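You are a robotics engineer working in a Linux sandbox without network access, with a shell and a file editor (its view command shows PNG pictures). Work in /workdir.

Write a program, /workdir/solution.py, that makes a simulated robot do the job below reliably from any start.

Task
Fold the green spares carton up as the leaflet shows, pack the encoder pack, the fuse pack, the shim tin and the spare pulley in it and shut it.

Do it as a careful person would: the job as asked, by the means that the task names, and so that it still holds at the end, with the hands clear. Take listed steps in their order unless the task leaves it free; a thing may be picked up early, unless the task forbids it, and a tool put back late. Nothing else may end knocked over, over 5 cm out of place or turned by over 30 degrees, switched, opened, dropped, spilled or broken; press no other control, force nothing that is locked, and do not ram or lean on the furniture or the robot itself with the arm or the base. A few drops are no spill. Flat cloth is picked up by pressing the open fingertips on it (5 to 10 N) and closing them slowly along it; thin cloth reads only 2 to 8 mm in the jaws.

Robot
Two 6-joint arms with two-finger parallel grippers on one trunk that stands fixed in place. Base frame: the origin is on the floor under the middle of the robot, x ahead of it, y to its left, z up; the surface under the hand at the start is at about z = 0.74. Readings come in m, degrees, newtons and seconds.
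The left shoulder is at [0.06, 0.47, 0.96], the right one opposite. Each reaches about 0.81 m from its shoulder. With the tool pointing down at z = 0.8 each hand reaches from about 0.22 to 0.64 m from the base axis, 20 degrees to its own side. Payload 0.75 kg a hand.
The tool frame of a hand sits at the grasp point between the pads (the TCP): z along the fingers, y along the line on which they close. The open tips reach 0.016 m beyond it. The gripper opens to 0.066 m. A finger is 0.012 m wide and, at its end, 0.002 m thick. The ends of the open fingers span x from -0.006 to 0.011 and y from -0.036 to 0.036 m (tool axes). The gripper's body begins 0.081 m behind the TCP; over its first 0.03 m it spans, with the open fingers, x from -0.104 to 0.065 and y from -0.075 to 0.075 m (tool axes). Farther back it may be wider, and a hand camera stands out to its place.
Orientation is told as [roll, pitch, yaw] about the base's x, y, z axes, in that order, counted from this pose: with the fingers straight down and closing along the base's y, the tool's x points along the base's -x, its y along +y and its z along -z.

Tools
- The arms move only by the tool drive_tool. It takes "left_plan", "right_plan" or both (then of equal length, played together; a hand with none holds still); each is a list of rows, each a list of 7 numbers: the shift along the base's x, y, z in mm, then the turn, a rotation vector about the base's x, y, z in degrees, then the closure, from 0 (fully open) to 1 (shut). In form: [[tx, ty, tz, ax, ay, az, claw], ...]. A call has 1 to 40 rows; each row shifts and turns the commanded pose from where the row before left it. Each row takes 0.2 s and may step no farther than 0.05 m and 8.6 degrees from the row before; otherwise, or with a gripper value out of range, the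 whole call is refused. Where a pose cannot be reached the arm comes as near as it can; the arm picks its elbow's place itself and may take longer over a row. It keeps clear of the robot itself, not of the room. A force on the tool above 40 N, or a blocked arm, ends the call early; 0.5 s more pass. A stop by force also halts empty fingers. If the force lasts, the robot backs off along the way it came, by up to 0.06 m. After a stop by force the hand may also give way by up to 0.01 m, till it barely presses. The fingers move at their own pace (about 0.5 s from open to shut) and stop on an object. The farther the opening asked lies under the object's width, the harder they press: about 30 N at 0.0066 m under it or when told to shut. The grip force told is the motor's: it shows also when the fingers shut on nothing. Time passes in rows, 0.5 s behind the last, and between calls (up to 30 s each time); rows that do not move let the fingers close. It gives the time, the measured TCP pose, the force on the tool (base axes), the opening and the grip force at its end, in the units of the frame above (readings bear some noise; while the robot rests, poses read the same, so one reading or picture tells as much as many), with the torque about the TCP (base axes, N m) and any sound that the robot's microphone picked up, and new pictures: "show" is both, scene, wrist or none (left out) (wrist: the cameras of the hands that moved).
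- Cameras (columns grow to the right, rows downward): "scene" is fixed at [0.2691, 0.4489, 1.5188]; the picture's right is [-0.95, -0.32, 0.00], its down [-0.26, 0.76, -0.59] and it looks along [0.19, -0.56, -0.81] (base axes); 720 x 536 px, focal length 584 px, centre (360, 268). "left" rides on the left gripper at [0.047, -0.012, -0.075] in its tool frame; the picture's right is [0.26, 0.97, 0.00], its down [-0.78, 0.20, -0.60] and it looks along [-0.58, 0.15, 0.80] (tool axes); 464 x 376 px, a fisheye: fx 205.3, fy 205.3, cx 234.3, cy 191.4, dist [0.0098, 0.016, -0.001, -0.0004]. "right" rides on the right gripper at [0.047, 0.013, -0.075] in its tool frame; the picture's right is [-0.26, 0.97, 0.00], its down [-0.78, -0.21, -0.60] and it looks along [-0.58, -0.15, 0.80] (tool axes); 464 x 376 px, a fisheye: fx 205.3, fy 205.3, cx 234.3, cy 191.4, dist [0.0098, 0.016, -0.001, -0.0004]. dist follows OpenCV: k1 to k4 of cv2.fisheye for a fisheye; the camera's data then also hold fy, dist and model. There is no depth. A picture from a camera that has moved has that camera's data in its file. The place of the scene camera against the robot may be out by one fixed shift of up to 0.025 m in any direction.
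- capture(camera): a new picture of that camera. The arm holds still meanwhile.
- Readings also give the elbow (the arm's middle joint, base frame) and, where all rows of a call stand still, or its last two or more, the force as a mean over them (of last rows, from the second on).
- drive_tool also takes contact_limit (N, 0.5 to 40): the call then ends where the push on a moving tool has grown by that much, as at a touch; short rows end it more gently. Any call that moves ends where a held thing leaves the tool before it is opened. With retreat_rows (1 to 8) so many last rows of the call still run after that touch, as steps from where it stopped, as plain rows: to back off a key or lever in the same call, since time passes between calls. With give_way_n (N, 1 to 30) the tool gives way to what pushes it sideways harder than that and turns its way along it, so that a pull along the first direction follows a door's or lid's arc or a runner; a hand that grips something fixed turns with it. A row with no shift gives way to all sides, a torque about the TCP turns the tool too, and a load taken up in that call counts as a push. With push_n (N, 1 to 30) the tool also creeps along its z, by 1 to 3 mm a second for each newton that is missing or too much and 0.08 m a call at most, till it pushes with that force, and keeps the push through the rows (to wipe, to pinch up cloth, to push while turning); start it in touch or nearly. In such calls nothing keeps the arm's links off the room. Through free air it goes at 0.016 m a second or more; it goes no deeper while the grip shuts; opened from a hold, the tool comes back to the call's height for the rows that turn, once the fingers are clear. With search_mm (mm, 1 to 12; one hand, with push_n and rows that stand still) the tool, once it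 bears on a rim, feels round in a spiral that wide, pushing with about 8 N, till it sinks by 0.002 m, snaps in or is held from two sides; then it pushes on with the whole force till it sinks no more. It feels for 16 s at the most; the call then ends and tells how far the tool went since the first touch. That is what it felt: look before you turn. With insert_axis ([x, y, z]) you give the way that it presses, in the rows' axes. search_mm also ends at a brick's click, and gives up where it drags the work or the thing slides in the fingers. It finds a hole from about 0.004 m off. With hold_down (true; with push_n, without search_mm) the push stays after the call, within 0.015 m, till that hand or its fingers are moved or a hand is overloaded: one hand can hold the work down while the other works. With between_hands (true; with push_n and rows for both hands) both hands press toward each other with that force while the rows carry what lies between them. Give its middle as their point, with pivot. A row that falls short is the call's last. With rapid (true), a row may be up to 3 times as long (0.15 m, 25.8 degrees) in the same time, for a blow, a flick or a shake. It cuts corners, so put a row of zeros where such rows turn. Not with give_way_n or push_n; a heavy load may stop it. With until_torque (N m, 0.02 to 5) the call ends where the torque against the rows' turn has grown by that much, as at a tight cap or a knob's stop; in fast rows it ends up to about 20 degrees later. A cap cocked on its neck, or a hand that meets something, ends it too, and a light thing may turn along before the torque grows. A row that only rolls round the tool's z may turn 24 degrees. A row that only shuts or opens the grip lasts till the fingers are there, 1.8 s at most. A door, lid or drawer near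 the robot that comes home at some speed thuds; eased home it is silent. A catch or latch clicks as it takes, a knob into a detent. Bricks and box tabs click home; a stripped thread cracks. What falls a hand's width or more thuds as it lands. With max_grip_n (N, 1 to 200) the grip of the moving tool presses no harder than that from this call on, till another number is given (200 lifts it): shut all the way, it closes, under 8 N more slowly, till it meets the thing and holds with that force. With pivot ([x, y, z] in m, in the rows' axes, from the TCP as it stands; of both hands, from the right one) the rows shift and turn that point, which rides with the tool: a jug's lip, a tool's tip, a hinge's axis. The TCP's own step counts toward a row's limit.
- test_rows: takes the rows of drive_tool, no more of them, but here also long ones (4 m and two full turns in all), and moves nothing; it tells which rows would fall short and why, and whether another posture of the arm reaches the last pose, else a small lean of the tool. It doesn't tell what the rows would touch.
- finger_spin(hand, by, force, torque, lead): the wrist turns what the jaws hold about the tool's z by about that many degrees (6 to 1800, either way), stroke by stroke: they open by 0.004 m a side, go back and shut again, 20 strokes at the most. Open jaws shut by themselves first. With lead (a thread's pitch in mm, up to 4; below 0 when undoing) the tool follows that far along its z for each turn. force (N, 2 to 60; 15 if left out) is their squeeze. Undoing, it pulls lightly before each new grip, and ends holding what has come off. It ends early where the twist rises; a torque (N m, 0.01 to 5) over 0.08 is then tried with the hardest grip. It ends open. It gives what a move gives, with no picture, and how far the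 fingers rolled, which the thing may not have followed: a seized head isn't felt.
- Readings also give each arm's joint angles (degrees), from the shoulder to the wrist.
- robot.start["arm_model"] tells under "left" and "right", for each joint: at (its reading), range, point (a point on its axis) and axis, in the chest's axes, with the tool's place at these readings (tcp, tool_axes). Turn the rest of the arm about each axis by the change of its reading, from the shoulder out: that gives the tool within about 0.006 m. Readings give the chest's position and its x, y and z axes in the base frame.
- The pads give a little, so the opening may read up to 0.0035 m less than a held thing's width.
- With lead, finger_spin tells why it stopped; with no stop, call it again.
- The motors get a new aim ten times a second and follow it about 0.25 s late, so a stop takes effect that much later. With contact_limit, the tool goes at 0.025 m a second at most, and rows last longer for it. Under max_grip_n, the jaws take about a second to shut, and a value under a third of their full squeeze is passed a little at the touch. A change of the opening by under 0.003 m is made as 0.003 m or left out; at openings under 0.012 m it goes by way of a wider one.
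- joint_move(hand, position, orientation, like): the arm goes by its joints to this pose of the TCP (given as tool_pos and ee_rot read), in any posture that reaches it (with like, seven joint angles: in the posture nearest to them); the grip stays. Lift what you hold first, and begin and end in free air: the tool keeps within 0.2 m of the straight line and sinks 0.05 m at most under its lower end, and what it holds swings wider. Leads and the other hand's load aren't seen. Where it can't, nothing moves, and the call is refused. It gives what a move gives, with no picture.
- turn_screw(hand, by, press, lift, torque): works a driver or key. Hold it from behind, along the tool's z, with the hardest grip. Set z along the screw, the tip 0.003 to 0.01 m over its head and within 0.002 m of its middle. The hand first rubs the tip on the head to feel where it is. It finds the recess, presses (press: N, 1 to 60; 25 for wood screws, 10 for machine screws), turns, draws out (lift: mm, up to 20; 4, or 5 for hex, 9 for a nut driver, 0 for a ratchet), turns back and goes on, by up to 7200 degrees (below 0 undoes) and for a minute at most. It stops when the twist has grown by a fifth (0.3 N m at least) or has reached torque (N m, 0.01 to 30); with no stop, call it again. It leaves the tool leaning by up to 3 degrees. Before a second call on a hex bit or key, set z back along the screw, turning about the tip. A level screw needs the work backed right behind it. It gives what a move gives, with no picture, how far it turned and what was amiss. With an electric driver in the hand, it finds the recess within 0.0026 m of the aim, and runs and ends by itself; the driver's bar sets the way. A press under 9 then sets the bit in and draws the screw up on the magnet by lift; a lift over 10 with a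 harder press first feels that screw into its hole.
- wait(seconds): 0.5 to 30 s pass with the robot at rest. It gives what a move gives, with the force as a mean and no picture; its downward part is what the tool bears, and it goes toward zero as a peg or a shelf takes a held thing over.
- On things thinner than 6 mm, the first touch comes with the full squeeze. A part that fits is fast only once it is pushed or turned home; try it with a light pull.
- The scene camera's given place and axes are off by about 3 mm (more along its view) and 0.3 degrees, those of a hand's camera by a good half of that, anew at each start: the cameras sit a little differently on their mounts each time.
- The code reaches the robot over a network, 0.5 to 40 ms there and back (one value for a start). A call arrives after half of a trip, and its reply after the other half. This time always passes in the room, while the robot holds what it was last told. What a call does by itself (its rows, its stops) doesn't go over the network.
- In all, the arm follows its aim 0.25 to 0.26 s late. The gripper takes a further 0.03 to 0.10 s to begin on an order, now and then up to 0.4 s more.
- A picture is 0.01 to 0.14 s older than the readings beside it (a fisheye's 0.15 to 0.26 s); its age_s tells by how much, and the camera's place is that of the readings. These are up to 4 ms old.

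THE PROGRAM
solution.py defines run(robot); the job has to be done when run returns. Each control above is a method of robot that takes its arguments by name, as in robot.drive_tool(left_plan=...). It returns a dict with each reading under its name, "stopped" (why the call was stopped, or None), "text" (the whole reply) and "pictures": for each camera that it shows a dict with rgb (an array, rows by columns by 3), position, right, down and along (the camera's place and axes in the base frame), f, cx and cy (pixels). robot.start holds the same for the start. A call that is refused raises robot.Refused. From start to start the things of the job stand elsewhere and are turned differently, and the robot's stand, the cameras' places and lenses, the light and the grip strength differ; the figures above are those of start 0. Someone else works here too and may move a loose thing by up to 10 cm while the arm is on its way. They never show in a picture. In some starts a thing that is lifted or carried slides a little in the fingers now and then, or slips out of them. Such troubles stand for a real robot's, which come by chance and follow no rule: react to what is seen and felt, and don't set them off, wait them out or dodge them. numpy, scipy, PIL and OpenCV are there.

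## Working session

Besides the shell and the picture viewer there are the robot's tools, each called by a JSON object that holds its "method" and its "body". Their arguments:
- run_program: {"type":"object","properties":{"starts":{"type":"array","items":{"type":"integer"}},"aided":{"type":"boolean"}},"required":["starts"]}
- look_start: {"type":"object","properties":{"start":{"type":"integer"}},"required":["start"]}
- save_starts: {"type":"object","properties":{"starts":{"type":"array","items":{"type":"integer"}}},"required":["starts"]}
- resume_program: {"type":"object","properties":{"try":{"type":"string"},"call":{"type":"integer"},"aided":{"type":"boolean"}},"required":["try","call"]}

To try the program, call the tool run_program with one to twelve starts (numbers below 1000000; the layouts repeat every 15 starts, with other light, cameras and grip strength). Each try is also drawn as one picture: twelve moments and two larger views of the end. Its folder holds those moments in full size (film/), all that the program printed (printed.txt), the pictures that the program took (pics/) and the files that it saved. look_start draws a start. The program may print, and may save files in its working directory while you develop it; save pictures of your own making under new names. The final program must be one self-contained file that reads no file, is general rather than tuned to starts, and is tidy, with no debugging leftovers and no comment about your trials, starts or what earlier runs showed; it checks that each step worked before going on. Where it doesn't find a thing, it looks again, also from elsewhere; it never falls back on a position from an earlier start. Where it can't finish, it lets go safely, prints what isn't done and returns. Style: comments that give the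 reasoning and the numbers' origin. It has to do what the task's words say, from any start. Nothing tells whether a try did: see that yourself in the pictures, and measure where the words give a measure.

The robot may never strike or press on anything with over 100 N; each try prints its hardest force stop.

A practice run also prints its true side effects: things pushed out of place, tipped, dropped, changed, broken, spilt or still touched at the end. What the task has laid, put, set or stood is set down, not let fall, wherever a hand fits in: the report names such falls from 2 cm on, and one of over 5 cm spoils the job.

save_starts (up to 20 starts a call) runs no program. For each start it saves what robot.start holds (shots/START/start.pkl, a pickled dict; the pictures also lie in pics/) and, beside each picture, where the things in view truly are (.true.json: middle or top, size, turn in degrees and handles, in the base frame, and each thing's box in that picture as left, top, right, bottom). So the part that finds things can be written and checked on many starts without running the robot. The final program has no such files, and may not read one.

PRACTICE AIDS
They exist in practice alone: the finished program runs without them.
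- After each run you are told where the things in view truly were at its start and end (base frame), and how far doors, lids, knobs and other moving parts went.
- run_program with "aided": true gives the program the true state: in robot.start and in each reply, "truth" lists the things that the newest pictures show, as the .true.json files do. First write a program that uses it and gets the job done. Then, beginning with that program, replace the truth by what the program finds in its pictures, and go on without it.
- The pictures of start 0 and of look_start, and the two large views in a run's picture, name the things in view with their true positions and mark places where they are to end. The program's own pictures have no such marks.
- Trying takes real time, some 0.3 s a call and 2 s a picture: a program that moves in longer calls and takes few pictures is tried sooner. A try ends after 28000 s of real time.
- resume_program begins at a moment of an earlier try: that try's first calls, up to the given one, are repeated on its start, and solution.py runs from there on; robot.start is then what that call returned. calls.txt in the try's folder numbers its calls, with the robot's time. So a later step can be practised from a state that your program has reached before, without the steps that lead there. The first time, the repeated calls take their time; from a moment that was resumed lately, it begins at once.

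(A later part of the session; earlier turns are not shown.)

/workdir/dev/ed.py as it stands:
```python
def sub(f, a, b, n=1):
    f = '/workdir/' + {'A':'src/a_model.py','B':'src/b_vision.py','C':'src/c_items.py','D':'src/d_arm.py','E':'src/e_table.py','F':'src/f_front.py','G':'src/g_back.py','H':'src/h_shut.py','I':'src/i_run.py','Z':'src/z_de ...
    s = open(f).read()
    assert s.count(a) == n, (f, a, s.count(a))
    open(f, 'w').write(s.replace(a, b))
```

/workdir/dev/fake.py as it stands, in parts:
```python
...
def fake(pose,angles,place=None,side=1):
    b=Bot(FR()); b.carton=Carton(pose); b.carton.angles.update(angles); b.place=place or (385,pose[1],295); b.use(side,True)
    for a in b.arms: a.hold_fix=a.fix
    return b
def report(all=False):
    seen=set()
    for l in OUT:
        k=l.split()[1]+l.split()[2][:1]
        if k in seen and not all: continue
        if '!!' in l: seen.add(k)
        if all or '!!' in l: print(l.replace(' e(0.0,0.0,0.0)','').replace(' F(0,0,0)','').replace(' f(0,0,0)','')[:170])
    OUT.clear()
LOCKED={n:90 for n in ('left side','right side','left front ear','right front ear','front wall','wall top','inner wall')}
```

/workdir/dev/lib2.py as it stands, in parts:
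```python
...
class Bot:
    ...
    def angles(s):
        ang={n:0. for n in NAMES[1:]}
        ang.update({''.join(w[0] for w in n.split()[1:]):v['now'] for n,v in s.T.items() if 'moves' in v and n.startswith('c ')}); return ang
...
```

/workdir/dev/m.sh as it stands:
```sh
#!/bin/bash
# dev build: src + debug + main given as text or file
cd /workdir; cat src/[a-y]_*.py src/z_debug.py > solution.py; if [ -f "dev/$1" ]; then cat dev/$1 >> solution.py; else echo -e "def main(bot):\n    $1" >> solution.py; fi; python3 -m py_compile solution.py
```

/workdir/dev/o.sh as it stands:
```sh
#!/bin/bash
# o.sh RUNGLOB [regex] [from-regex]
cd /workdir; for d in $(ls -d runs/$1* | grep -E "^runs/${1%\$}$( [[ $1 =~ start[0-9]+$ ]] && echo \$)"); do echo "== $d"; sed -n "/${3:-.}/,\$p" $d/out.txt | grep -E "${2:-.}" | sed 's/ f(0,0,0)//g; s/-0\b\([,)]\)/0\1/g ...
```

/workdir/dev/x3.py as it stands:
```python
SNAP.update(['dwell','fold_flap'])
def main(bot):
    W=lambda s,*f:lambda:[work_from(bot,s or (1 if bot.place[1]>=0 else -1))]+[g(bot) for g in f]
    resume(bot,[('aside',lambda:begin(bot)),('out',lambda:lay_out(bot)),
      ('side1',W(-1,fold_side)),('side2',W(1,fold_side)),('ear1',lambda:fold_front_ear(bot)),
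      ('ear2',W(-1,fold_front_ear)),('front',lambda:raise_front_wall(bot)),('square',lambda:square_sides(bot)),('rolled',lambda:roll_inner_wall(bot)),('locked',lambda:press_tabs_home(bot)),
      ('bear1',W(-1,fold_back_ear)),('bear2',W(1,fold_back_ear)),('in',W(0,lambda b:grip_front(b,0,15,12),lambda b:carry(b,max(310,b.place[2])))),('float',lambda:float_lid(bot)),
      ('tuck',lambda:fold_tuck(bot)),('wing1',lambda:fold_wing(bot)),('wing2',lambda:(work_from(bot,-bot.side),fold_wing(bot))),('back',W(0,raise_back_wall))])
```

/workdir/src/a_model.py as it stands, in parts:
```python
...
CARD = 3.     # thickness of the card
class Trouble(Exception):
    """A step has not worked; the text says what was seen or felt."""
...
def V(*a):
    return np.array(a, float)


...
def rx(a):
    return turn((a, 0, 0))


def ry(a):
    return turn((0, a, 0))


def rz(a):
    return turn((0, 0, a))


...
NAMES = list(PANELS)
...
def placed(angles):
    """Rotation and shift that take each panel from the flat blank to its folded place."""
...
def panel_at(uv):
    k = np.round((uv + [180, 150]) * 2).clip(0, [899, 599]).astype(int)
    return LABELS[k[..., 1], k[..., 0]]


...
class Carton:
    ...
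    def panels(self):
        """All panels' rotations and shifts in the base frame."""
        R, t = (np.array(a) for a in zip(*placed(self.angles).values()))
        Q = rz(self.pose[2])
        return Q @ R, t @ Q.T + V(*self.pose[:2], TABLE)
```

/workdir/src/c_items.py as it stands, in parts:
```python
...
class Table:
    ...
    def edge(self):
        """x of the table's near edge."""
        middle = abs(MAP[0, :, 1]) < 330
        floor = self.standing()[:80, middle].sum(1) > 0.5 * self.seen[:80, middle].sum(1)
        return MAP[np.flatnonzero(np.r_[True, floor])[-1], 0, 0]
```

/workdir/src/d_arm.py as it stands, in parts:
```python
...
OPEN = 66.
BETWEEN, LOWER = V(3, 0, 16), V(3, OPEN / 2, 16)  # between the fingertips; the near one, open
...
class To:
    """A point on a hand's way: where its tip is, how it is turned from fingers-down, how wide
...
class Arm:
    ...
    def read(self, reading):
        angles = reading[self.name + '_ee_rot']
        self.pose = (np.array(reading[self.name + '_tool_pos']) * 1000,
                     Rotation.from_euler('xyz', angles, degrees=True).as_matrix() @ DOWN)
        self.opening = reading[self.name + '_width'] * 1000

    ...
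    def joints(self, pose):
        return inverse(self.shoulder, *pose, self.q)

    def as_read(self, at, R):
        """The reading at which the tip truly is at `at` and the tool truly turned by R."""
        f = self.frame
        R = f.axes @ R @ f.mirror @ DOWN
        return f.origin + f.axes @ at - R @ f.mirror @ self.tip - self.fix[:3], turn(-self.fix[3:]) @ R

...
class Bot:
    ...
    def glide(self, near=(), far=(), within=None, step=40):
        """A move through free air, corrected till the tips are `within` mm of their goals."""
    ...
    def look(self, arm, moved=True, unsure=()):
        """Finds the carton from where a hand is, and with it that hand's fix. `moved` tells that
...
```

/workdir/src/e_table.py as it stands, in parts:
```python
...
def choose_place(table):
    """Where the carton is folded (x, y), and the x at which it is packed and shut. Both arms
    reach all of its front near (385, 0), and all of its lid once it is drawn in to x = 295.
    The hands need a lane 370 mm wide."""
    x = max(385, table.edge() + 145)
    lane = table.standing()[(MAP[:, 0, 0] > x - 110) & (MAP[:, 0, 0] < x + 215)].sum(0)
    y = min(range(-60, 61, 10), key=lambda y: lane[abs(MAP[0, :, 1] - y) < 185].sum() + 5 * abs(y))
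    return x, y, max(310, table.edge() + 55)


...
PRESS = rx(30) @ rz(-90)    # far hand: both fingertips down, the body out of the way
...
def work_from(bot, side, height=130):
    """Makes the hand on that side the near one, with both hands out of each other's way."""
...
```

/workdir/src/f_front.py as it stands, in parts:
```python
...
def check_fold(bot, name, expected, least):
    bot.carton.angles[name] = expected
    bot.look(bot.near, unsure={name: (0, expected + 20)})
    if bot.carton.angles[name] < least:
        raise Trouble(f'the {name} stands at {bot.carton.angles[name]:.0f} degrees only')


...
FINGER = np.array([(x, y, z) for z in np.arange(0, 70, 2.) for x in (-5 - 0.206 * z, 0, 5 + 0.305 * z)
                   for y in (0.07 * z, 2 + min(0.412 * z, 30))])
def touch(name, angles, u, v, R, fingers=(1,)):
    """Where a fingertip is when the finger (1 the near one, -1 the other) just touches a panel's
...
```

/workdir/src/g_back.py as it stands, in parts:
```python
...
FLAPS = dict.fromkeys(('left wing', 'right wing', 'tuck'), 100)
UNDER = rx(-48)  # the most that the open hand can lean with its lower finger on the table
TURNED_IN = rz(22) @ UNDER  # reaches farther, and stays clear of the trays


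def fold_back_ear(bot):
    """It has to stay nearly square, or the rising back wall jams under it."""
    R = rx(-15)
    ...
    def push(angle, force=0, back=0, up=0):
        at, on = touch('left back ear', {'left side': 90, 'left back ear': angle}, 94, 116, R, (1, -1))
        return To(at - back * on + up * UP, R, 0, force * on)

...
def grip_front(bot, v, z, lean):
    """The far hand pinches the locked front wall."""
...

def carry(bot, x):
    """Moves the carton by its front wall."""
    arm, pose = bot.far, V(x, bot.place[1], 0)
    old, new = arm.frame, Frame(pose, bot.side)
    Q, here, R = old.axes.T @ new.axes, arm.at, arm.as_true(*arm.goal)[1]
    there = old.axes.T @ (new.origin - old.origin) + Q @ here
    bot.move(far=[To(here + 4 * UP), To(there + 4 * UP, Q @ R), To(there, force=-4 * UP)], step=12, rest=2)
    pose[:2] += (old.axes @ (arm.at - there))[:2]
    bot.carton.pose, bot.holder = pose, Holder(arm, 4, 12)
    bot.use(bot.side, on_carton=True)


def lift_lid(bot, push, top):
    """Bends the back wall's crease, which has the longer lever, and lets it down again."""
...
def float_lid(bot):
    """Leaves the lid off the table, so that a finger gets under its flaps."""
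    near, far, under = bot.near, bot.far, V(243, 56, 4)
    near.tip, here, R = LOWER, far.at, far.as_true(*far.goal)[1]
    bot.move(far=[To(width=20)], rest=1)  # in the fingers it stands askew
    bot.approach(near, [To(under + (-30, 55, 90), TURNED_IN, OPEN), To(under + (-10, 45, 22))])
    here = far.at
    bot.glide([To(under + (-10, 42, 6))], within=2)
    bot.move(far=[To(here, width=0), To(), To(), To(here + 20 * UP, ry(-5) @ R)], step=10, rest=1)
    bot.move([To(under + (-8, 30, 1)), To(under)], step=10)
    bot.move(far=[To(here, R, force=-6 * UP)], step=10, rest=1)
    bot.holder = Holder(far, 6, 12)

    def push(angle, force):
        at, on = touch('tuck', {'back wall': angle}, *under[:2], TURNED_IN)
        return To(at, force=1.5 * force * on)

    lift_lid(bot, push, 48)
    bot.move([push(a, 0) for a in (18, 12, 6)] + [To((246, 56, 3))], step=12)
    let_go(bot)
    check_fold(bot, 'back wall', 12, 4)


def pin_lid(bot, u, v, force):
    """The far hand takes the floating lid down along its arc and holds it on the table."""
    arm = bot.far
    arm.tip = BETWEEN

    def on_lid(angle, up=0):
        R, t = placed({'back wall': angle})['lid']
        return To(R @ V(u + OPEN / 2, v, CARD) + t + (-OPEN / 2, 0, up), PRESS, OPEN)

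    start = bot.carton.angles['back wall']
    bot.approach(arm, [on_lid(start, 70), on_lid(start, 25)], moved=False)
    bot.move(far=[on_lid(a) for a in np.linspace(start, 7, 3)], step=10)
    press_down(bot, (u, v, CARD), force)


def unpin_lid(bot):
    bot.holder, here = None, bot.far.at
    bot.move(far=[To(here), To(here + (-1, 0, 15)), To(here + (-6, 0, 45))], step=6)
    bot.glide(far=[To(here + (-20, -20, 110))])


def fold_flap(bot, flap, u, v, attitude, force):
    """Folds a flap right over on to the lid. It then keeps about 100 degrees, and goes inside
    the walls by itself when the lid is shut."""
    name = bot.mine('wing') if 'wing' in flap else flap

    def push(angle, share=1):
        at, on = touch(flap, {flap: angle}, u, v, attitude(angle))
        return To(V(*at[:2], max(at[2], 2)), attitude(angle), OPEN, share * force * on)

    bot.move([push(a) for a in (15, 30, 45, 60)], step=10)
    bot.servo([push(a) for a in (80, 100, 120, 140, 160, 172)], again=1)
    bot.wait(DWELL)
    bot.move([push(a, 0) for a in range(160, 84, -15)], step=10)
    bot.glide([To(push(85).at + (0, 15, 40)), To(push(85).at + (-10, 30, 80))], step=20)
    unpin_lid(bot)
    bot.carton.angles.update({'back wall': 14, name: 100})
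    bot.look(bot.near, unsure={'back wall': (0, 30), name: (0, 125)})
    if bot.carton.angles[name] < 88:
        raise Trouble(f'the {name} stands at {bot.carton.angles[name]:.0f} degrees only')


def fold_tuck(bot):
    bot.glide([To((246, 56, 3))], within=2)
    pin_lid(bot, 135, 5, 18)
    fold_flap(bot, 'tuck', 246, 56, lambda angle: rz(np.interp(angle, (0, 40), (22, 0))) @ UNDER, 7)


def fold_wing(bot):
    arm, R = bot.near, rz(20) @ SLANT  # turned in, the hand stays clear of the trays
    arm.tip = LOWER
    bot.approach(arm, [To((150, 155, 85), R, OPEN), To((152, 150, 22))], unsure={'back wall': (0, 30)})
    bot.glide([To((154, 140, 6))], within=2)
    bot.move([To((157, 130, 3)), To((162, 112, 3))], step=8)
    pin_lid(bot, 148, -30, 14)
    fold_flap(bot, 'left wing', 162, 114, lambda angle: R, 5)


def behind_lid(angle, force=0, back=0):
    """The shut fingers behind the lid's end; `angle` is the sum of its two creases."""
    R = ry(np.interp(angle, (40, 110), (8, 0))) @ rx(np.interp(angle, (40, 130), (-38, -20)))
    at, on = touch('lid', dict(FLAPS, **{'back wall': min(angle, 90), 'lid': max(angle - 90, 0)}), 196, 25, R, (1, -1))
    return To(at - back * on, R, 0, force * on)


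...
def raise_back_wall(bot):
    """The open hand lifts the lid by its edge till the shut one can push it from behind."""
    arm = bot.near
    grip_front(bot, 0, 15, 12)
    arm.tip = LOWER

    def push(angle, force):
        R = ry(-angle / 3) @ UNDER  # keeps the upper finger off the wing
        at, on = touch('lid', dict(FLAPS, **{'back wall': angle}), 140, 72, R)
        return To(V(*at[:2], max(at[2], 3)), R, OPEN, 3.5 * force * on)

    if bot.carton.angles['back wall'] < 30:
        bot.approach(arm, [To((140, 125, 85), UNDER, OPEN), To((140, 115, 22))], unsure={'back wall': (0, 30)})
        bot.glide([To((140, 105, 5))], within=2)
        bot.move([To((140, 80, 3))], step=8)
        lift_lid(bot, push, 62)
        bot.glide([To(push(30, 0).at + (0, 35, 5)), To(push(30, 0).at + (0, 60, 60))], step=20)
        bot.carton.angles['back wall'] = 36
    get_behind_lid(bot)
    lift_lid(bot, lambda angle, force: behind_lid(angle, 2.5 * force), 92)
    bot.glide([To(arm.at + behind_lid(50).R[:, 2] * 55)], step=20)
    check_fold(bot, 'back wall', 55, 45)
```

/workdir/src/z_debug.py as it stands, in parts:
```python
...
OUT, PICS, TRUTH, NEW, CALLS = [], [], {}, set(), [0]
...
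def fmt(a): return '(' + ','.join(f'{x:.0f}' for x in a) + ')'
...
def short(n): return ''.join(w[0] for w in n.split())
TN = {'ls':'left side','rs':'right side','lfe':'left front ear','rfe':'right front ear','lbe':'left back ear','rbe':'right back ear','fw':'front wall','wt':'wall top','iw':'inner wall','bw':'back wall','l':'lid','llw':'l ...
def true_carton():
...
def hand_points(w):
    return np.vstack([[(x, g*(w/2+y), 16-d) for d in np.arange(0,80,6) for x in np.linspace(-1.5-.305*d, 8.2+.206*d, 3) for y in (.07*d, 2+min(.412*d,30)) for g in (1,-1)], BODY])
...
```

```bash
cd /workdir; cat > /tmp/t.py <<'E'
exec(open('/workdir/dev/fake.py').read())
b=fake((317,-8,-4),LOCKED); arm=b.near; arm.tip=LOWER
for v,u,ys in ((66,244,((20,80),(22,0))),(66,244,((20,100),(22,8))),(64,243,((20,100),(15,15)))):
  print(v,u,ys)
  for a in (0,15,30,45,60,80,100,120,140,172):
    R=rz(np.interp(a, *ys)) @ UNDER
    at=touch('tuck',{'tuck':a},u,v,R)[0]; at[2]=max(at[2],2)
    Q,t=placed({'tuck':a})['tuck']; pts=FINGER@R.T@Q+[u,v,0]; on=panel_at(pts[:,:2])==NAMES.index('tuck'); c=pts[on][pts[on,2].argmax()]
    print(' ',a, at.round(), arm.joints(arm.as_read(at,R))[1].round(), 'contact',c[:2].round())
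E
python3 /tmp/t.py
```

```text
66 244 ((20, 80), (22, 0))
  0 [244.  66.   2.] 60.0 contact [228.  80.]
  15 [248.  66.   2.] 61.0 contact [233.  79.]
  30 [249.  66.   2.] 62.0 contact [239.  75.]
  45 [247.  66.   9.] 64.0 contact [243.  75.]
  60 [241.  66.  18.] 64.0 contact [245.  73.]
  80 [231.  66.  26.] 66.0 contact [248.  72.]
  100 [221.  66.  28.] 62.0 contact [246.  73.]
  120 [211.  66.  27.] 60.0 contact [245.  67.]
  140 [202.  66.  23.] 59.0 contact [247.  67.]
  172 [193.  66.   9.] 58.0 contact [249.  67.]
66 244 ((20, 100), (22, 8))
  0 [244.  66.   2.] 60.0 contact [228.  80.]
  15 [248.  66.   2.] 61.0 contact [233.  79.]
  30 [249.  66.   2.] 62.0 contact [238.  76.]
  45 [248.  66.   8.] 62.0 contact [243.  76.]
  60 [243.  66.  17.] 61.0 contact [246.  73.]
  80 [233.  66.  25.] 59.0 contact [249.  72.]
  100 [222.  66.  29.] 58.0 contact [246.  73.]
  120 [211.  66.  28.] 56.0 contact [248.  73.]
  140 [202.  66.  23.] 55.0 contact [247.  67.]
  172 [193.  66.   9.] 55.0 contact [249.  67.]
64 243 ((20, 100), (15, 15))
  0 [243.  64.   2.] 63.0 contact [228.  80.]
  15 [246.  64.   2.] 64.0 contact [234.  77.]
  30 [248.  64.   2.] 64.0 contact [238.  75.]
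  45 [248.  64.   7.] 64.0 contact [242.  75.]
  60 [245.  64.  15.] 62.0 contact [246.  74.]
  80 [235.  64.  24.] 59.0 contact [250.  73.]
  100 [224.  64.  28.] 56.0 contact [247.  73.]
  120 [213.  64.  27.] 54.0 contact [249.  71.]
  140 [203.  64.  22.] 53.0 contact [251.  71.]
  172 [194.  64.   9.] 53.0 contact [248.  64.]
```

```bash
cd /workdir; python3 - <<'E'
exec(open('/workdir/dev/ed.py').read())
sub('G','def fold_flap(bot, flap, u, v, attitude, force):','def fold_flap(bot, flap, stance, force):')
sub('G','''        at, on = touch(flap, {flap: angle}, u, v, attitude(angle))
        return To(V(*at[:2], max(at[2], 2)), attitude(angle), OPEN, share * force * on)
''','''        u, v, R = stance(angle)
        at, on = touch(flap, {flap: angle}, u, v, R)
        return To(V(*at[:2], max(at[2], 2)), R, OPEN, share * force * on)
''')
sub('G','''    bot.glide([To((246, 56, 3))], within=2)
    pin_lid(bot, 135, 5, 18)
    fold_flap(bot, 'tuck', 246, 56, lambda angle: rz(np.interp(angle, (0, 40), (22, 0))) @ UNDER, 7)
''','''    def stance(angle):
        """At first it is the finger's shaft that lifts, so the tip stays at the tuck's very end."""
        return np.interp(angle, (30, 90), (250, 245)), 63, rz(np.interp(angle, (30, 100), (22, 6))) @ UNDER

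    bot.glide([To((250, 63, 3))], within=2)
    pin_lid(bot, 140, 5, 20)
    fold_flap(bot, 'tuck', stance, 8)
''')
sub('G',"162, 114, lambda angle: R, 5)","lambda angle: (162, 114, R), 5)")
sub('G',"bot.near, bot.far, V(243, 56, 4)","bot.near, bot.far, V(243, 60, 4)")
sub('G',"[To((246, 56, 3))]","[To((246, 60, 3))]")
sub('G',"def carry(bot, x):","def carry(bot, x, y):")
sub('G',"V(x, bot.place[1], 0)","V(x, y, 0)")
sub('E',"max(310, table.edge() + 55)","max(304, table.edge() + 55)")
sub('dev/x3.py',"grip_front(b,0,15,12),lambda b:carry(b,max(310,b.place[2]))","grip_front(b,0,20,12),lambda b:carry(b,max(304,b.place[2]),b.place[1]+20*b.side)")
E
cat > /tmp/t.py <<'E'
exec(open('/workdir/dev/fake.py').read())
for side,y in ((1,15),):
    b=fake((312,y,-4),dict(LOCKED,**{'left back ear':92,'right back ear':92}),side=side)
    work_from(b,side); grip_front(b,0,20,12); OUT.clear()
    for f in (float_lid,fold_tuck,fold_wing,lambda b:work_from(b,-side),fold_wing,lambda b:work_from(b,side),raise_back_wall):
        try: f(b)
        except Trouble as e: print(f,e)
    report(); print()
E
python3 /tmp/t.py | head -50; dev/m.sh x3.py
```

```text
   !!JOINT get_behind_lid:1663 left (-28,58,44,-40,72,-16) d581 jump25 1
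   !!JOINT get_behind_lid:1664 left (-32,68,36,-40,68,-18) d592 jump2 4
[0] get_behind_lid:1664 L(212,25,39) w9/0 click !!NEAR {'l-carton': 7}
   !!JOINT lift_lid:1555 left (-32,65,41,-40,66,-17) d585 jump5 1
```

{"method": "resume_program", "body": {"try": "049_start13", "call": 289, "aided": true}}

```text
start 13: the program ran to its end; ended at 670 s after 127 calls; force stops 0; side effects: none; picture: runs/052_start13/film.png
truly, at the start (base frame, m): green spares carton middle [0.401, -0.005, 0.741], turned -90.0 degrees; encoder pack middle [0.282, 0.165, 0.749], turned -58.0 degrees; green spares carton inside top [0.403, -0.005, 0.743], turned -90.0 degrees; fuse pack middle [0.343, -0.231, 0.749], turned -85.0 degrees; shim tin middle [0.512, -0.162, 0.749], turned 178.0 degrees; spare pulley middle [0.508, 0.212, 0.748], turned -80.0 degrees; green spares carton left front ear middle [0.315, 0.108, 0.741], turned to -0.0 degrees (shut 90.0, open 0.0); green spares carton left side middle [0.4, 0.109, 0.741], turned to 0.0 degrees (shut 90.0, open 0.0); green spares carton front wall middle [0.318, -0.005, 0.741], turned to -0.0 degrees (shut 90.0, open 0.0); green spares carton wall top middle [0.293, -0.005, 0.741], turned to -0.0 degrees (shut 90.0, open 0.0); green spares carton inner wall middle [0.269, -0.005, 0.741], turned to 0.0 degrees (shut 90.0, open 0.0); green spares carton left back ear middle [0.483, 0.109, 0.741], turned to 0.0 degrees (shut 90.0, open 0.0); green spares carton right front ear middle [0.316, -0.118, 0.741], turned to -0.0 degrees (shut 90.0, open 0.0); green spares carton right side middle [0.402, -0.118, 0.741], turned to 0.0 degrees (shut 90.0, open 0.0); yellow tray middle [0.405, 0.32, 0.752], turned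 -180.0 degrees; green spares carton back wall middle [0.484, -0.004, 0.741], turned to -0.0 degrees (shut 90.0, open 0.0)
truly, at the end (base frame, m): green spares carton middle [0.303, 0.016, 0.741], turned -91.0 degrees; encoder pack middle [0.266, 0.253, 0.749], turned -1.0 degrees; green spares carton inside top [0.305, 0.016, 0.743], turned -91.0 degrees; fuse pack middle [0.347, -0.248, 0.749], turned 1.0 degrees; shim tin middle [0.375, -0.329, 0.749], turned 178.0 degrees; spare pulley middle [0.541, 0.251, 0.748], turned -80.0 degrees; green spares carton left lid wing middle [0.465, 0.096, 0.774], turned to 103.1 degrees (shut 90.0, open 0.0); green spares carton right lid wing middle [0.461, -0.072, 0.774], turned to 100.5 degrees (shut 90.0, open 0.0); green spares carton lid middle [0.463, 0.012, 0.758], turned to -0.0 degrees (shut 90.0, open 0.0); green spares carton left back ear middle [0.362, 0.081, 0.762], turned to 92.3 degrees (shut 90.0, open 0.0); green spares carton lid flap middle [0.513, 0.011, 0.784], turned to 97.4 degrees (shut 90.0, open 0.0); green spares carton back wall middle [0.386, 0.014, 0.745], turned to 9.8 degrees (shut 90.0, open 0.0); green spares carton left side middle [0.305, 0.107, 0.763], turned to 91.7 degrees (shut 90.0, open 0.0); green spares carton right back ear middle [0.359, -0.052, 0.762], turned to 91.4 degrees (shut 90.0, open 0.0); green spares carton right side middle [0.301, -0.075, 0.763], turned to 91.7 degrees (shut 90.0, open 0.0); green spares carton wall top middle [0.245, 0.017, 0.785], turned to 89.0 degrees (shut 90.0, open 0.0)
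truly, parts that move: green spares carton left front ear turns from 90 (shut) to 0 (open) degrees: -0 at the start, -0 to -0 on the way, -0 at the end; green spares carton left side turns from 90 (shut) to 0 (open) degrees: 0 at the start, 0 to 91.8 on the way, 91.7 at the end; green spares carton front wall turns from 90 (shut) to 0 (open) degrees: -0 at the start, -0 to 90.5 on the way, 89.3 at the end; green spares carton wall top turns from 90 (shut) to 0 (open) degrees: -0 at the start, -0 to 90.5 on the way, 89 at the end; green spares carton inner wall turns from 90 (shut) to 0 (open) degrees: 0 at the start, 0 to 90 on the way, 90 at the end; green spares carton left back ear turns from 90 (shut) to 0 (open) degrees: 0 at the start, -45.2 to 159 on the way, 92.3 at the end; green spares carton right front ear turns from 90 (shut) to 0 (open) degrees: -0 at the start, -0 to -0 on the way, -0 at the end; green spares carton right side turns from 90 (shut) to 0 (open) degrees: 0 at the start, 0 to 91.8 on the way, 91.7 at the end
```

```bash
cd /workdir; W=190 dev/o.sh 052_start13 '>>|MARK|FAIL|STOP|NEAR|reach|fold_flap:161[34]|carry' | sed 's/lbe=92 rbe=9.//; s/true (30.,1.,-*.) est None//' | grep -v 'fold_flap:1615' | tail -52
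```

```text
== runs/052_start13
   >> #0 grip_front:1532 r m0.90 fix(0.3,-4.2,-0.3,-2.1,1.7,-1.3) true (386,5,0) est (-2.2,2.1,0.2)  lbe=93 rbe=92 fw=89~85
[511] carry:1546 R(-138,12,24) e(-0.9,-1.0,-0.3) f(0,0,-4) F(0,-1,11) w8/33 
MARK in call 298 t 512.4
   >> #1 float_lid:1566 l m0.88 fix(-4.3,-1.9,-2.3,1.0,0.0,-1.7) true (309,17,-1) est (1.4,2.1,-0.2)   fw=89~85
   >> #2 dwell  tilt 5  bw=28 l=12
   >> #3 float_lid:1581 l m0.71 fix(-1.6,-0.9,-2.4,0.9,-0.4,-0.8) true (308,12,-3) est (2.3,6.6,0.3)   fw=89~85 bw=10
MARK float call 316 t 545.0
   >> #4 pin_lid:1594 r m0.87 fix(-0.1,4.1,-4.2,-1.8,2.8,0.0) true (308,12,-3) est (2.3,6.2,-0.1)   fw=89~85 bw=10
   >> #5 (1,-1,0)  tilt 10  bw=10 lf=69
   >> #6 (2,-2,0)  tilt 10  bw=10 lf=106
   >> #7 (2,-1,2)  tilt 10  bw=10 lf=146
   >> #8 (3,0,4)  tilt 10  bw=10 lf=162
   >> #9 (3,0,5)  tilt 10  bw=10 lf=167
   >> #10 (3,-1,4)  tilt 10  bw=10 lf=166
   >> #11 (3,-2,3)  tilt 10  bw=10 lf=171
   >> #12 dwell  tilt 10  bw=10 lf=171
   >> #13 fold_flap:1622 l m0.63 fix(-1.4,-0.7,-1.3,1.8,-0.1,-0.8) true (308,12,-4) est (1.8,6.0,-0.0)   fw=89~85 bw=10 lf=102
MARK tuck call 347 t 585.9
   >> #14 fold_wing:1640 l m0.84 fix(-2.2,0.5,-1.7,1.0,0.4,-1.7) true (308,12,-4) est (3.3,3.1,-0.3)   fw=89~85 bw=10 lf=102
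   >> #15 pin_lid:1594 r m0.88 fix(0.1,-0.4,-3.1,-1.0,2.3,-0.9) true (308,12,-4) est (3.3,3.0,-0.3)   fw=89~84 bw=10 lf=102
   >> #16 (0,0,3) true (308,8,-3) est None tilt 10  bw=10 llw=64 lf=102
   >> #17 (0,0,2) true (308,7,-4) est None tilt 10  bw=10 llw=106 lf=102
   >> #18 (0,2,1) true (308,7,-4) est None tilt 10  bw=10 llw=128 lf=102
   >> #19 (0,2,1) true (308,7,-4) est None tilt 10  bw=10 llw=145 lf=102
   >> #20 (1,2,1) true (308,7,-4) est None tilt 10  bw=10 llw=166 lf=102
   >> #21 (4,-1,-2) true (308,7,-4) est None tilt 10  bw=10 llw=172 lf=102
   >> #22 (7,-3,-4) true (308,7,-4) est None tilt 10  bw=10 llw=172 lf=102
   >> #23 dwell true (308,7,-4) est None tilt 10  bw=10 llw=172 lf=102
   >> #24 fold_flap:1622 l m0.87 fix(-0.8,0.8,-3.2,1.0,-0.1,-1.6) true (307,7,-3) est (2.7,4.4,-1.1)   fw=89~84 bw=10 llw=103 lf=99
MARK wing1 call 382 t 626.3
   >> #25 fold_wing:1640 r m0.52 fix(-3.4,0.8,-3.2,0.3,3.7,-0.6) true (307,7,-3) est (9.4,0.7,1.2)   fw=89~84 bw=10~1 llw=103 lf=99
   >> #26 pin_lid:1594 l m0.65 fix(6.9,-7.1,-5.3,3.3,-0.4,-1.4) true (304,10,-1) est (11.8,-1.9,-0.4) tilt 4  fw=89~84 bw=10~1 llw=103~98 lf=99
   >> #27 (-2,2,3)  tilt 10  bw=10 llw=103 rlw=74 lf=98
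   >> #28 (-1,1,1)  tilt 10  bw=10 llw=103 rlw=104 lf=98
   >> #29 (1,0,0)  tilt 10  bw=10 llw=103 rlw=117 lf=98
   >> #30 (2,-1,-1)  tilt 10  bw=10 llw=103 rlw=137 lf=98
   >> #31 (2,0,0)  tilt 10  bw=10 llw=103 rlw=159 lf=98
   >> #32 (2,0,0)  tilt 10  bw=10 llw=103 rlw=171 lf=98
   >> #33 (1,1,2)  tilt 10  bw=10 llw=103 rlw=171 lf=98
   >> #34 dwell  tilt 10  bw=10 llw=103 rlw=169 lf=98
   >> #35 fold_flap:1622 r m0.86 fix(2.1,-2.2,-3.1,0.0,3.8,-0.5) true (303,16,-1) est (6.4,-4.0,-1.1)   fw=89~84 bw=10~6 llw=103~99 rlw=100~76 lf=97
FAIL the right wing stands at 76 degrees only 1624
```

View /workdir/runs/052_start13/film.png

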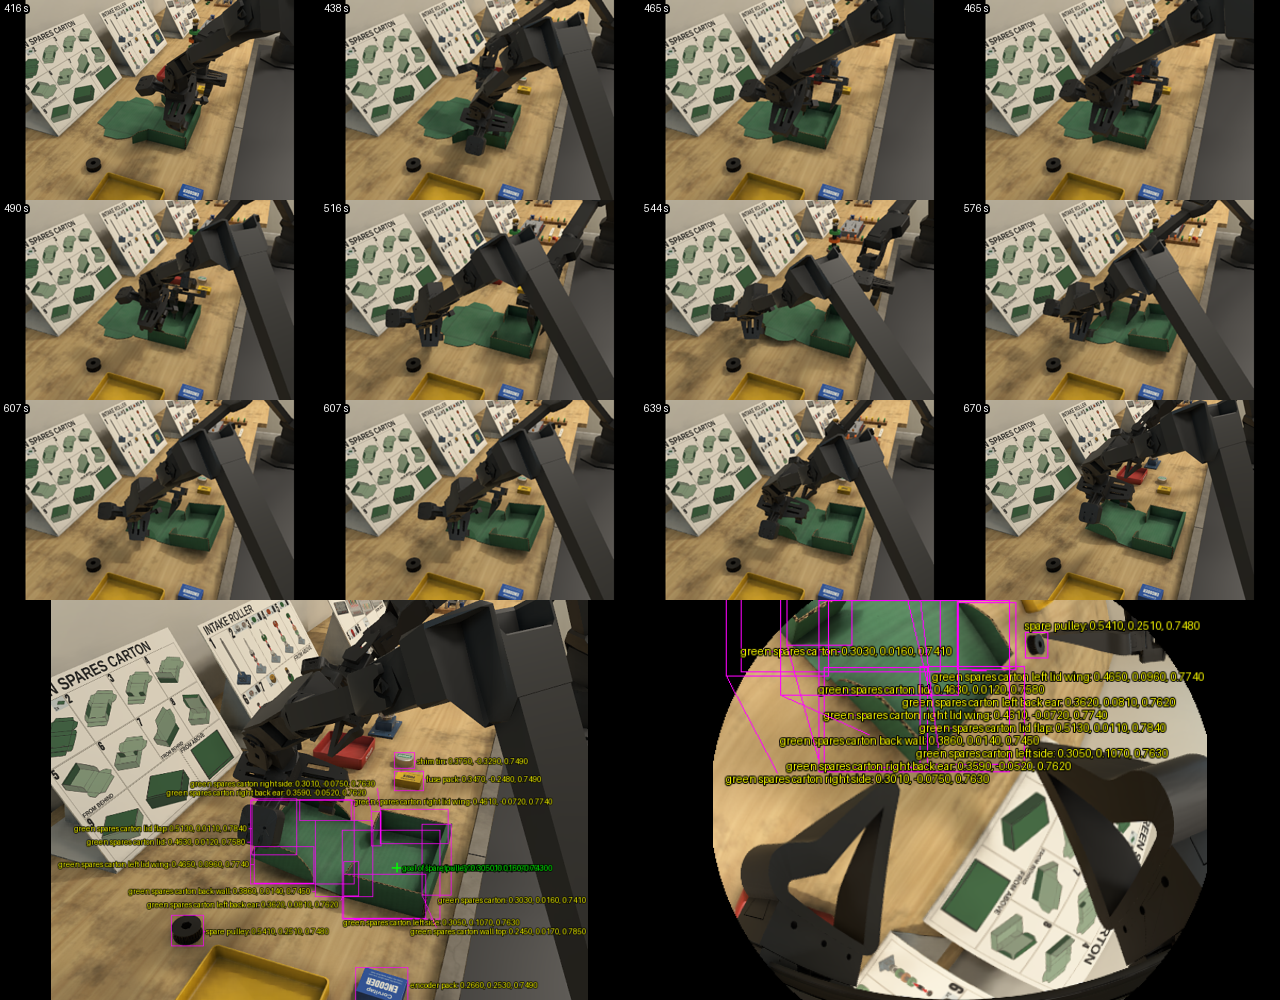

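```bash
cd /workdir; python3 - <<'E'
exec(open('/workdir/dev/ed.py').read())
sub('G','def pin_lid(bot, u, v, force):','def pin_lid(bot, u, v, force, width):')
sub('G','''        return To(R @ V(u + OPEN / 2, v, CARD) + t + (-OPEN / 2, 0, up), PRESS, OPEN)
''','''        return To(R @ V(u + width / 2, v, CARD) + t + (-width / 2, 0, up), PRESS, width)
''')
sub('G','pin_lid(bot, 140, 5, 20)','pin_lid(bot, 148, 5, 20, 50)')
sub('G','pin_lid(bot, 148, -30, 14)','pin_lid(bot, 140, -15, 14, 50)')
sub('G',"To(here + (-20, -20, 110))])","To(here + (-20, -20, 110)), To((60, -150, 130), width=OPEN)])")
sub('G','''    bot.carton.angles.update({'back wall': 14, name: 100})
    bot.look(bot.near, unsure={'back wall': (0, 30), name: (0, 125)})
    if bot.carton.angles[name] < 88:
        raise Trouble(f'the {name} stands at {bot.carton.angles[name]:.0f} degrees only')
''','''    bot.glide([OVERLOOK])
    check_fold(bot, name, 100, 85)
''')
sub('G',"To((152, 150, 22))], unsure={'back wall': (0, 30)})","To((152, 150, 22))])")
sub('G',"To((140, 115, 22))], unsure={'back wall': (0, 30)})","To((140, 115, 22))])")
sub('G',"clear of the trays\n\n\ndef fold_back_ear","clear of the trays\nOVERLOOK = To((85, 45, 110), rx(-10), OPEN)  # shows the lid's flaps against the table\n\n\ndef fold_back_ear")
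sub('G',"max(angle - 90, 0)}), 196, 25, R, (1, -1))","max(angle - 90, 0)}),\n                   np.interp(angle, (35, 65), (206, 196)), 25, R, (1, -1))")
E
dev/m.sh x3.py
```

```text
(no output)
```

{"method": "resume_program", "body": {"try": "052_start13", "call": 347, "aided": true}}

```text
start 13: the program ran to its end; ended at 710 s after 88 calls; force stops 0; side effects: kit box front is still touched; kit box inner is still touched; picture: runs/053_start13/film.png
truly, at the start (base frame, m): green spares carton middle [0.401, -0.005, 0.741], turned -90.0 degrees; encoder pack middle [0.282, 0.165, 0.749], turned -58.0 degrees; green spares carton inside top [0.403, -0.005, 0.743], turned -90.0 degrees; fuse pack middle [0.343, -0.231, 0.749], turned -85.0 degrees; shim tin middle [0.512, -0.162, 0.749], turned 178.0 degrees; spare pulley middle [0.508, 0.212, 0.748], turned -80.0 degrees; green spares carton left front ear middle [0.315, 0.108, 0.741], turned to -0.0 degrees (shut 90.0, open 0.0); green spares carton left side middle [0.4, 0.109, 0.741], turned to 0.0 degrees (shut 90.0, open 0.0); green spares carton front wall middle [0.318, -0.005, 0.741], turned to -0.0 degrees (shut 90.0, open 0.0); green spares carton wall top middle [0.293, -0.005, 0.741], turned to -0.0 degrees (shut 90.0, open 0.0); green spares carton inner wall middle [0.269, -0.005, 0.741], turned to 0.0 degrees (shut 90.0, open 0.0); green spares carton left back ear middle [0.483, 0.109, 0.741], turned to 0.0 degrees (shut 90.0, open 0.0); green spares carton right front ear middle [0.316, -0.118, 0.741], turned to -0.0 degrees (shut 90.0, open 0.0); green spares carton right side middle [0.402, -0.118, 0.741], turned to 0.0 degrees (shut 90.0, open 0.0);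 yellow tray middle [0.405, 0.32, 0.752], turned -180.0 degrees; green spares carton back wall middle [0.484, -0.004, 0.741], turned to -0.0 degrees (shut 90.0, open 0.0)
truly, at the end (base frame, m): green spares carton middle [0.308, 0.012, 0.742], turned -94.0 degrees; encoder pack middle [0.266, 0.253, 0.749], turned -1.0 degrees; green spares carton inside top [0.309, 0.012, 0.743], turned -94.0 degrees; fuse pack middle [0.347, -0.248, 0.749], turned 1.0 degrees; shim tin middle [0.375, -0.329, 0.749], turned 178.0 degrees; spare pulley middle [0.541, 0.251, 0.748], turned -80.0 degrees; green spares carton inner wall middle [0.252, 0.016, 0.764], turned to 91.5 degrees (shut 90.0, open 0.0); green spares carton front wall middle [0.246, 0.016, 0.763], turned to 89.4 degrees (shut 90.0, open 0.0); green spares carton wall top middle [0.249, 0.016, 0.785], turned to 89.2 degrees (shut 90.0, open 0.0); green spares carton lid flap middle [0.496, -0.001, 0.827], turned to 102.5 degrees (shut 90.0, open 0.0); green spares carton left lid wing middle [0.459, 0.085, 0.803], turned to 103.1 degrees (shut 90.0, open 0.0); green spares carton right side middle [0.301, -0.079, 0.764], turned to 91.7 degrees (shut 90.0, open 0.0); green spares carton left side middle [0.314, 0.103, 0.764], turned to 91.7 degrees (shut 90.0, open 0.0); green spares carton lid middle [0.458, 0.002, 0.788], turned to 0.7 degrees (shut 90.0, open 0.0); green spares carton right back ear middle [0.36, -0.058, 0.763], turned to 91.4 degrees (shut 90.0, open 0.0); green spares carton left back ear middle [0.369, 0.074, 0.763], turned to 92.3 degrees (shut 90.0, open 0.0)
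truly, parts that move: green spares carton left front ear turns from 90 (shut) to 0 (open) degrees: -0 at the start, -0 to 89.9 on the way, 89.6 at the end; green spares carton left side turns from 90 (shut) to 0 (open) degrees: 0 at the start, 0 to 91.7 on the way, 91.7 at the end; green spares carton front wall turns from 90 (shut) to 0 (open) degrees: -0 at the start, -0 to 90.5 on the way, 89.4 at the end; green spares carton wall top turns from 90 (shut) to 0 (open) degrees: -0 at the start, -0 to 90.5 on the way, 89.2 at the end; green spares carton inner wall turns from 90 (shut) to 0 (open) degrees: 0 at the start, 0 to 91.5 on the way, 91.5 at the end; green spares carton left back ear turns from 90 (shut) to 0 (open) degrees: 0 at the start, 0 to 92.6 on the way, 92.3 at the end; green spares carton right front ear turns from 90 (shut) to 0 (open) degrees: -0 at the start, -0 to 89.9 on the way, 89.6 at the end; green spares carton right side turns from 90 (shut) to 0 (open) degrees: 0 at the start, 0 to 91.7 on the way, 91.7 at the end
```

```bash
cd /workdir; W=190 dev/o.sh 053_start13 '>>|MARK|FAIL|STOP|NEAR|reach' | sed 's/lbe=92 rbe=9.//' | grep -v ' (.*,.*,.*) true .* None' | head -14;  W=190 dev/o.sh 053_start13 . 'MARK wing2' | sed 's/lbe=92 rbe=9.//'; python3 dev/rl.py "'053_start13',$(grep '>>' runs/053_start13/out.txt | tail -1 | sed 's/.*#\([0-9]*\).*/\1/')"
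```

```text
== runs/053_start13
   >> #0 fold_wing:1639 l m0.84 fix(-2.2,0.6,-1.1,1.0,0.0,-1.7) true (308,12,-4) est (3.2,2.8,-0.2)   fw=89~85 bw=10 lf=102
   >> #1 pin_lid:1595 r m0.84 fix(0.7,-0.0,-2.7,-1.3,2.3,-0.8) true (308,12,-4) est (3.2,2.7,-0.2)   fw=89~85 bw=10 lf=102
   >> #9 dwell true (309,10,-3) est None tilt 10  bw=10 llw=172 lf=102
   >> #10 fold_flap:1623 l m0.87 fix(-0.1,0.3,-1.8,1.5,-1.2,-1.2) true (308,10,-3) est (0.1,2.5,-1.4)   fw=89~85 bw=10 llw=103 lf=102
MARK wing1 call 381 t 626.4
   >> #11 fold_wing:1639 r m0.84 fix(-0.9,1.1,0.6,2.5,3.7,-0.9) true (308,10,-3) est (1.4,-1.8,-1.8)   fw=89~85 bw=10 llw=103 lf=102
   >> #12 pin_lid:1595 l m0.73 fix(-1.2,-5.5,-3.3,1.7,-0.9,-1.6) true (308,10,-3) est (1.4,-1.5,-1.6)   fw=89~84 bw=10 llw=103 lf=102
   >> #20 dwell true (308,11,-3) est None tilt 10  bw=10 llw=103 rlw=172 lf=102
   >> #21 fold_flap:1623 r m0.89 fix(2.0,-2.2,-1.4,-2.5,1.6,-0.9) true (307,11,-3) est (-2.9,1.8,0.4)   fw=89~84 bw=10 llw=103 rlw=103 lf=102
MARK wing2 call 416 t 673.6
   >> #22 grip_front:1533 r m0.78 fix(0.5,-1.4,-2.1,-1.9,1.5,-0.4) true (307,11,-3) est (-3.9,4.1,-1.2)   fw=89~85 bw=10 llw=103 rlw=103 lf=102
   >> #23 raise_back_wall:1679 l m0.85 fix(-3.2,-0.4,-2.6,1.8,1.0,-1.9) true (306,11,-3) est (1.1,2.5,-1.0)   fw=90~85 bw=10 llw=103 rlw=103 lf=102
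   >> #24 dwell true (305,13,-4) est None tilt 3  bw=54 l=5 llw=103 rlw=103 lf=102
== runs/053_start13
MARK wing2 call 416 t 673.6
[677] work_from:1212 L(0,149,132) e(0.4,-0.8,1.8) F(7,-3,-3) w66/0 R(0,-150,131) e(0.4,-0.1,1.3) F(5,5,-2) w66/0 
[681] grip_front:1533 R(-58,-11,63) e(-0.4,-0.3,-0.7) F(-1,-5,3) w36/0 
   >> #22 grip_front:1533 r m0.78 fix(0.5,-1.4,-2.1,-1.9,1.5,-0.4) true (307,11,-3) est (-3.9,4.1,-1.2)   fw=89~85 bw=10 llw=103 rlw=103 lf=102
[682] grip_front:1534 R(-57,-9,53) e(0.5,-1.0,0.3) F(-2,-6,2) w36/0 
[685] grip_front:1535 R(-58,0,16) e(-0.3,-0.1,0.5) F(-1,-6,3) w8/33 
[687] raise_back_wall:1679 L(140,116,22) e(0.3,0.5,-0.5) F(-6,2,4) w66/0 
   >> #23 raise_back_wall:1679 l m0.85 fix(-3.2,-0.4,-2.6,1.8,1.0,-1.9) true (306,11,-3) est (1.1,2.5,-1.0)   fw=90~85 bw=10 llw=103 rlw=103 lf=102
[688] raise_back_wall:1680 L(139,104,5) e(-1.1,-0.9,-0.3) F(-8,4,4) w66/0 
[690] raise_back_wall:1681 L(143,85,3) e(2.8,4.5,0.4) F(-7,5,6) w66/0 
[692] lift_lid:1556 L(123,75,53) e(2.3,2.7,-3.1) f(-3,0,2) F(11,-3,-8) w66/1 
[693] lift_lid:1557 L(114,76,60) e(2.5,3.1,-2.5) f(-3,0,2) F(10,-3,-6) w66/1 R(-65,3,15) e(-3.2,1.4,0.4) f(2,0,-4) F(-5,-7,7) w8/32 
[693] lift_lid:1557 L(112,76,62) e(1.6,2.4,-1.2) f(-5,1,4) F(10,-2,-7) w66/1 R(-65,3,15) e(-3.0,1.2,0.4) f(3,-1,-4) F(-6,-8,9) w8/33 
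   >> #24 dwell true (305,13,-4) est None tilt 3  bw=54 l=5 llw=103 rlw=103 lf=102
[705] lift_lid:1559 L(137,73,28) e(0.3,1.1,-1.3) F(-7,4,3) w66/0 
[707] raise_back_wall:1683 L(138,132,86) e(0.9,-0.1,-1.1) F(8,-3,-5) w66/0 
[708] get_behind_lid:1662 L(133,110,110) e(-0.4,0.1,0.1) F(2,-1,-4) w66/0 
[710] get_behind_lid:1663 L(219,54,95) e(0.1,-1.5,1.6) F(-12,5,2) w66/0 
   >> #25 get_behind_lid:1663 l m0.91 fix(-1.9,-1.1,-3.2,1.3,-0.8,-1.0) true (308,12,-4) est (0.4,2.0,-0.7)   fw=89~85 bw=26 llw=103 rlw=103 lf=102
[710] get_behind_lid:1664 L(219,55,95) e(0.1,-1.5,1.6) F(-12,5,2) w66/0 
FAIL the left arm cannot reach 810
END t=710 calls=435 pics=26 real=141 cpu=4 from 16:33:32
053_start13 25 m0.91 0.3s [-1.9 -1.1 -3.2  1.3 -0.8 -1. ] [ 0.4  2.  -0.7] {'back wall': (28, 26)}
```

```bash
cd /workdir; cat > /tmp/t.py <<'E'
exec(open('/workdir/dev/fake.py').read())
ang=dict(LOCKED,**{'left back ear':92,'right back ear':92},**{k:103 for k in FLAPS})
def clear(b,arm,at,R,w=66):
    Rc,tc=b.carton.panels(); tree=cKDTree(np.einsum('nij,nj->ni',Rc[CI],CP)+tc[CI])
    p,T=arm.as_read(at,R); G=hand_points(w); X=p+G@T.T; body=G[:,2]<-66
    up=~body&(G[:,1]*arm.side<0)
    q=arm.joints((p,T))
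    return X,f'upper {tree.query(X[up])[0].min():.0f} body {tree.query(X[body])[0].min():.0f} z{X[body,2].min()-740:.0f} q{fmt(q)}'
for k,u,v in ((1/3,140,72),(.5,140,74),(.5,165,74),(.65,165,74)):
  print(k,u,v)
  for a in (40,60,75,88,100):
    b=fake((308,12,-3),dict(ang,**{'back wall':min(a,90),'lid':max(a-90,0)})); arm=b.near; arm.tip=LOWER
    R=ry(-a*k)@UNDER; at,on=touch('lid',b.carton.angles,u,v,R)
    X,s=clear(b,arm,at,R); Y,_=clear(b,b.far,V(-58,0,15),rx(12)@rz(90),9)
    print('  ',a,at.round(),s,'hands',cKDTree(X).query(Y)[0].min().round())
E
python3 /tmp/t.py
```

```text
0.3333333333333333 140 72
   40 [132.  72.  39.] upper 23 body 43 z65 q(-35,37,99,-83,33,44) hands 84.0
   60 [115.  72.  61.] upper 3 body 38 z83 q(-38,31,107,-95,29,58) hands 58.0
   75 [98. 72. 73.] upper 1 body 38 z92 q(-41,27,113,71,-26,-107) hands 35.0
   88 [80. 72. 79.] upper 1 body 36 z96 q(-44,24,119,56,-25,-90) hands 16.0
   100 [70. 72. 82.] upper 1 body 33 z96 q(-46,23,122,42,-26,-76) hands 8.0
0.5 140 74
   40 [131.  74.  41.] upper 28 body 50 z63 q(-37,36,104,-96,30,60) hands 75.0
   60 [114.  74.  62.] upper 19 body 43 z78 q(-40,30,113,60,-27,-92) hands 48.0
   75 [97. 74. 73.] upper 7 body 41 z85 q(-44,27,120,38,-28,-68) hands 23.0
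   88 [80. 74. 79.] upper 2 body 40 z81 q(-47,26,125,22,-33,-50) hands 4.0
   100 [70. 74. 82.] upper 2 body 40 z74 q(-50,26,128,12,-39,-38) hands 2.0
0.5 165 74
   40 [150.  74.  57.] upper 15 body 52 z79 q(-35,35,100,-87,30,51) hands 92.0
   60 [127.  74.  83.] upper 4 body 51 z100 q(-39,28,111,70,-25,-102) hands 58.0
   75 [103.  74.  97.] upper 2 body 51 z109 q(-43,24,119,45,-25,-75) hands 30.0
   88 [ 81.  74. 104.] upper 2 body 50 z106 q(-47,21,125,25,-29,-53) hands 3.0
   100 [ 66.  74. 107.] upper 1 body 49 z99 q(-51,21,129,12,-35,-38) hands 5.0
0.65 165 74
   40 [150.  74.  57.] upper 23 body 54 z76 q(-37,35,104,80,-28,-112) hands 84.0
   60 [126.  74.  84.] upper 14 body 52 z93 q(-41,28,115,45,-27,-73) hands 48.0
   75 [103.  74.  98.] upper 8 body 51 z91 q(-46,25,123,22,-33,-46) hands 13.0
   88 [ 81.  74. 104.] upper 3 body 51 z85 q(-51,25,129,7,-42,-29) hands 2.0
   100 [ 66.  74. 107.] upper 3 body 48 z76 q(-54,27,132,-1,-52,-19) hands 2.0
```

```bash
cd /workdir; python3 - <<'E'
exec(open('/workdir/dev/ed.py').read())
sub('G',"R = ry(-angle / 3) @ UNDER","R = ry(-angle / 2) @ UNDER")
sub('G',"140, 72, R)","140, 73, R)")
sub('G',"lift_lid(bot, push, 62)","lift_lid(bot, push, 70)")
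sub('G',"['back wall'] < 30:","['back wall'] < 27:")
sub('G',"['back wall'] = 36","['back wall'] = 32")
sub('G',"(206, 196)), 25, R, (1, -1))","(206, 196)), np.interp(angle, (90, 130), (50, 25)), R, (1, -1))")
sub('G',"ry(np.interp(angle, (40, 110), (8, 0))) @ rx(np.interp(angle, (40, 130), (-38, -20)))","ry(np.interp(angle, (30, 60, 90, 110), (3, 8, 8, 0))) @ rx(np.interp(angle, (40, 130), (-40, -20)))")
sub('G',"lambda angle, force: behind_lid(angle, 2.5 * force), 92)","lambda angle, force: behind_lid(angle, 2.5 * force), 97)")
E
cat > /tmp/t.py <<'E'
exec(open('/workdir/dev/fake.py').read())
ang=dict(LOCKED,**{'left back ear':92,'right back ear':92,'back wall':10},**{k:103 for k in FLAPS})
b=fake((312,12,-4),ang); work_from(b,1); OUT.clear(); raise_back_wall(b); report()
for a in (26,32,45,60,75,90,100,115,130,150,170,180):
    t=behind_lid(a); b.near.tip=BETWEEN; print(a,t.at.round(),b.near.joints(b.near.as_read(t.at,t.R)).round())
E
python3 /tmp/t.py; dev/m.sh x3.py
```

```text
26 [216.  50.  15.] [-30.  63.  51. -45.  58.  -5.]
32 [209.  50.  39.] [-30.  59.  54. -45.  58.  -6.]
45 [184.  50.  79.] [-32.  51.  61. -43.  60.  -9.]
60 [149.  50. 108.] [-34.  44.  68. -40.  61. -15.]
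75 [113.  50. 127.] [-37.  37.  76. -36.  60. -19.]
90 [ 72.  50. 136.] [-41.  31.  84. -33.  58. -23.]
100 [ 53.  44. 136.] [-44.  28.  88. -29.  53. -26.]
115 [ 29.  34. 130.] [-49.  25.  92. -22.  48. -33.]
130 [  7.  25. 118.] [-53.  26.  92. -18.  48. -39.]
150 [-15.  25.  94.] [-55.  26.  98. -19.  42. -39.]
170 [-28.  25.  64.] [-57.  28. 101. -20.  36. -38.]
180 [-30.  25.  47.] [-57.  30. 102. -22.  34. -37.]
```

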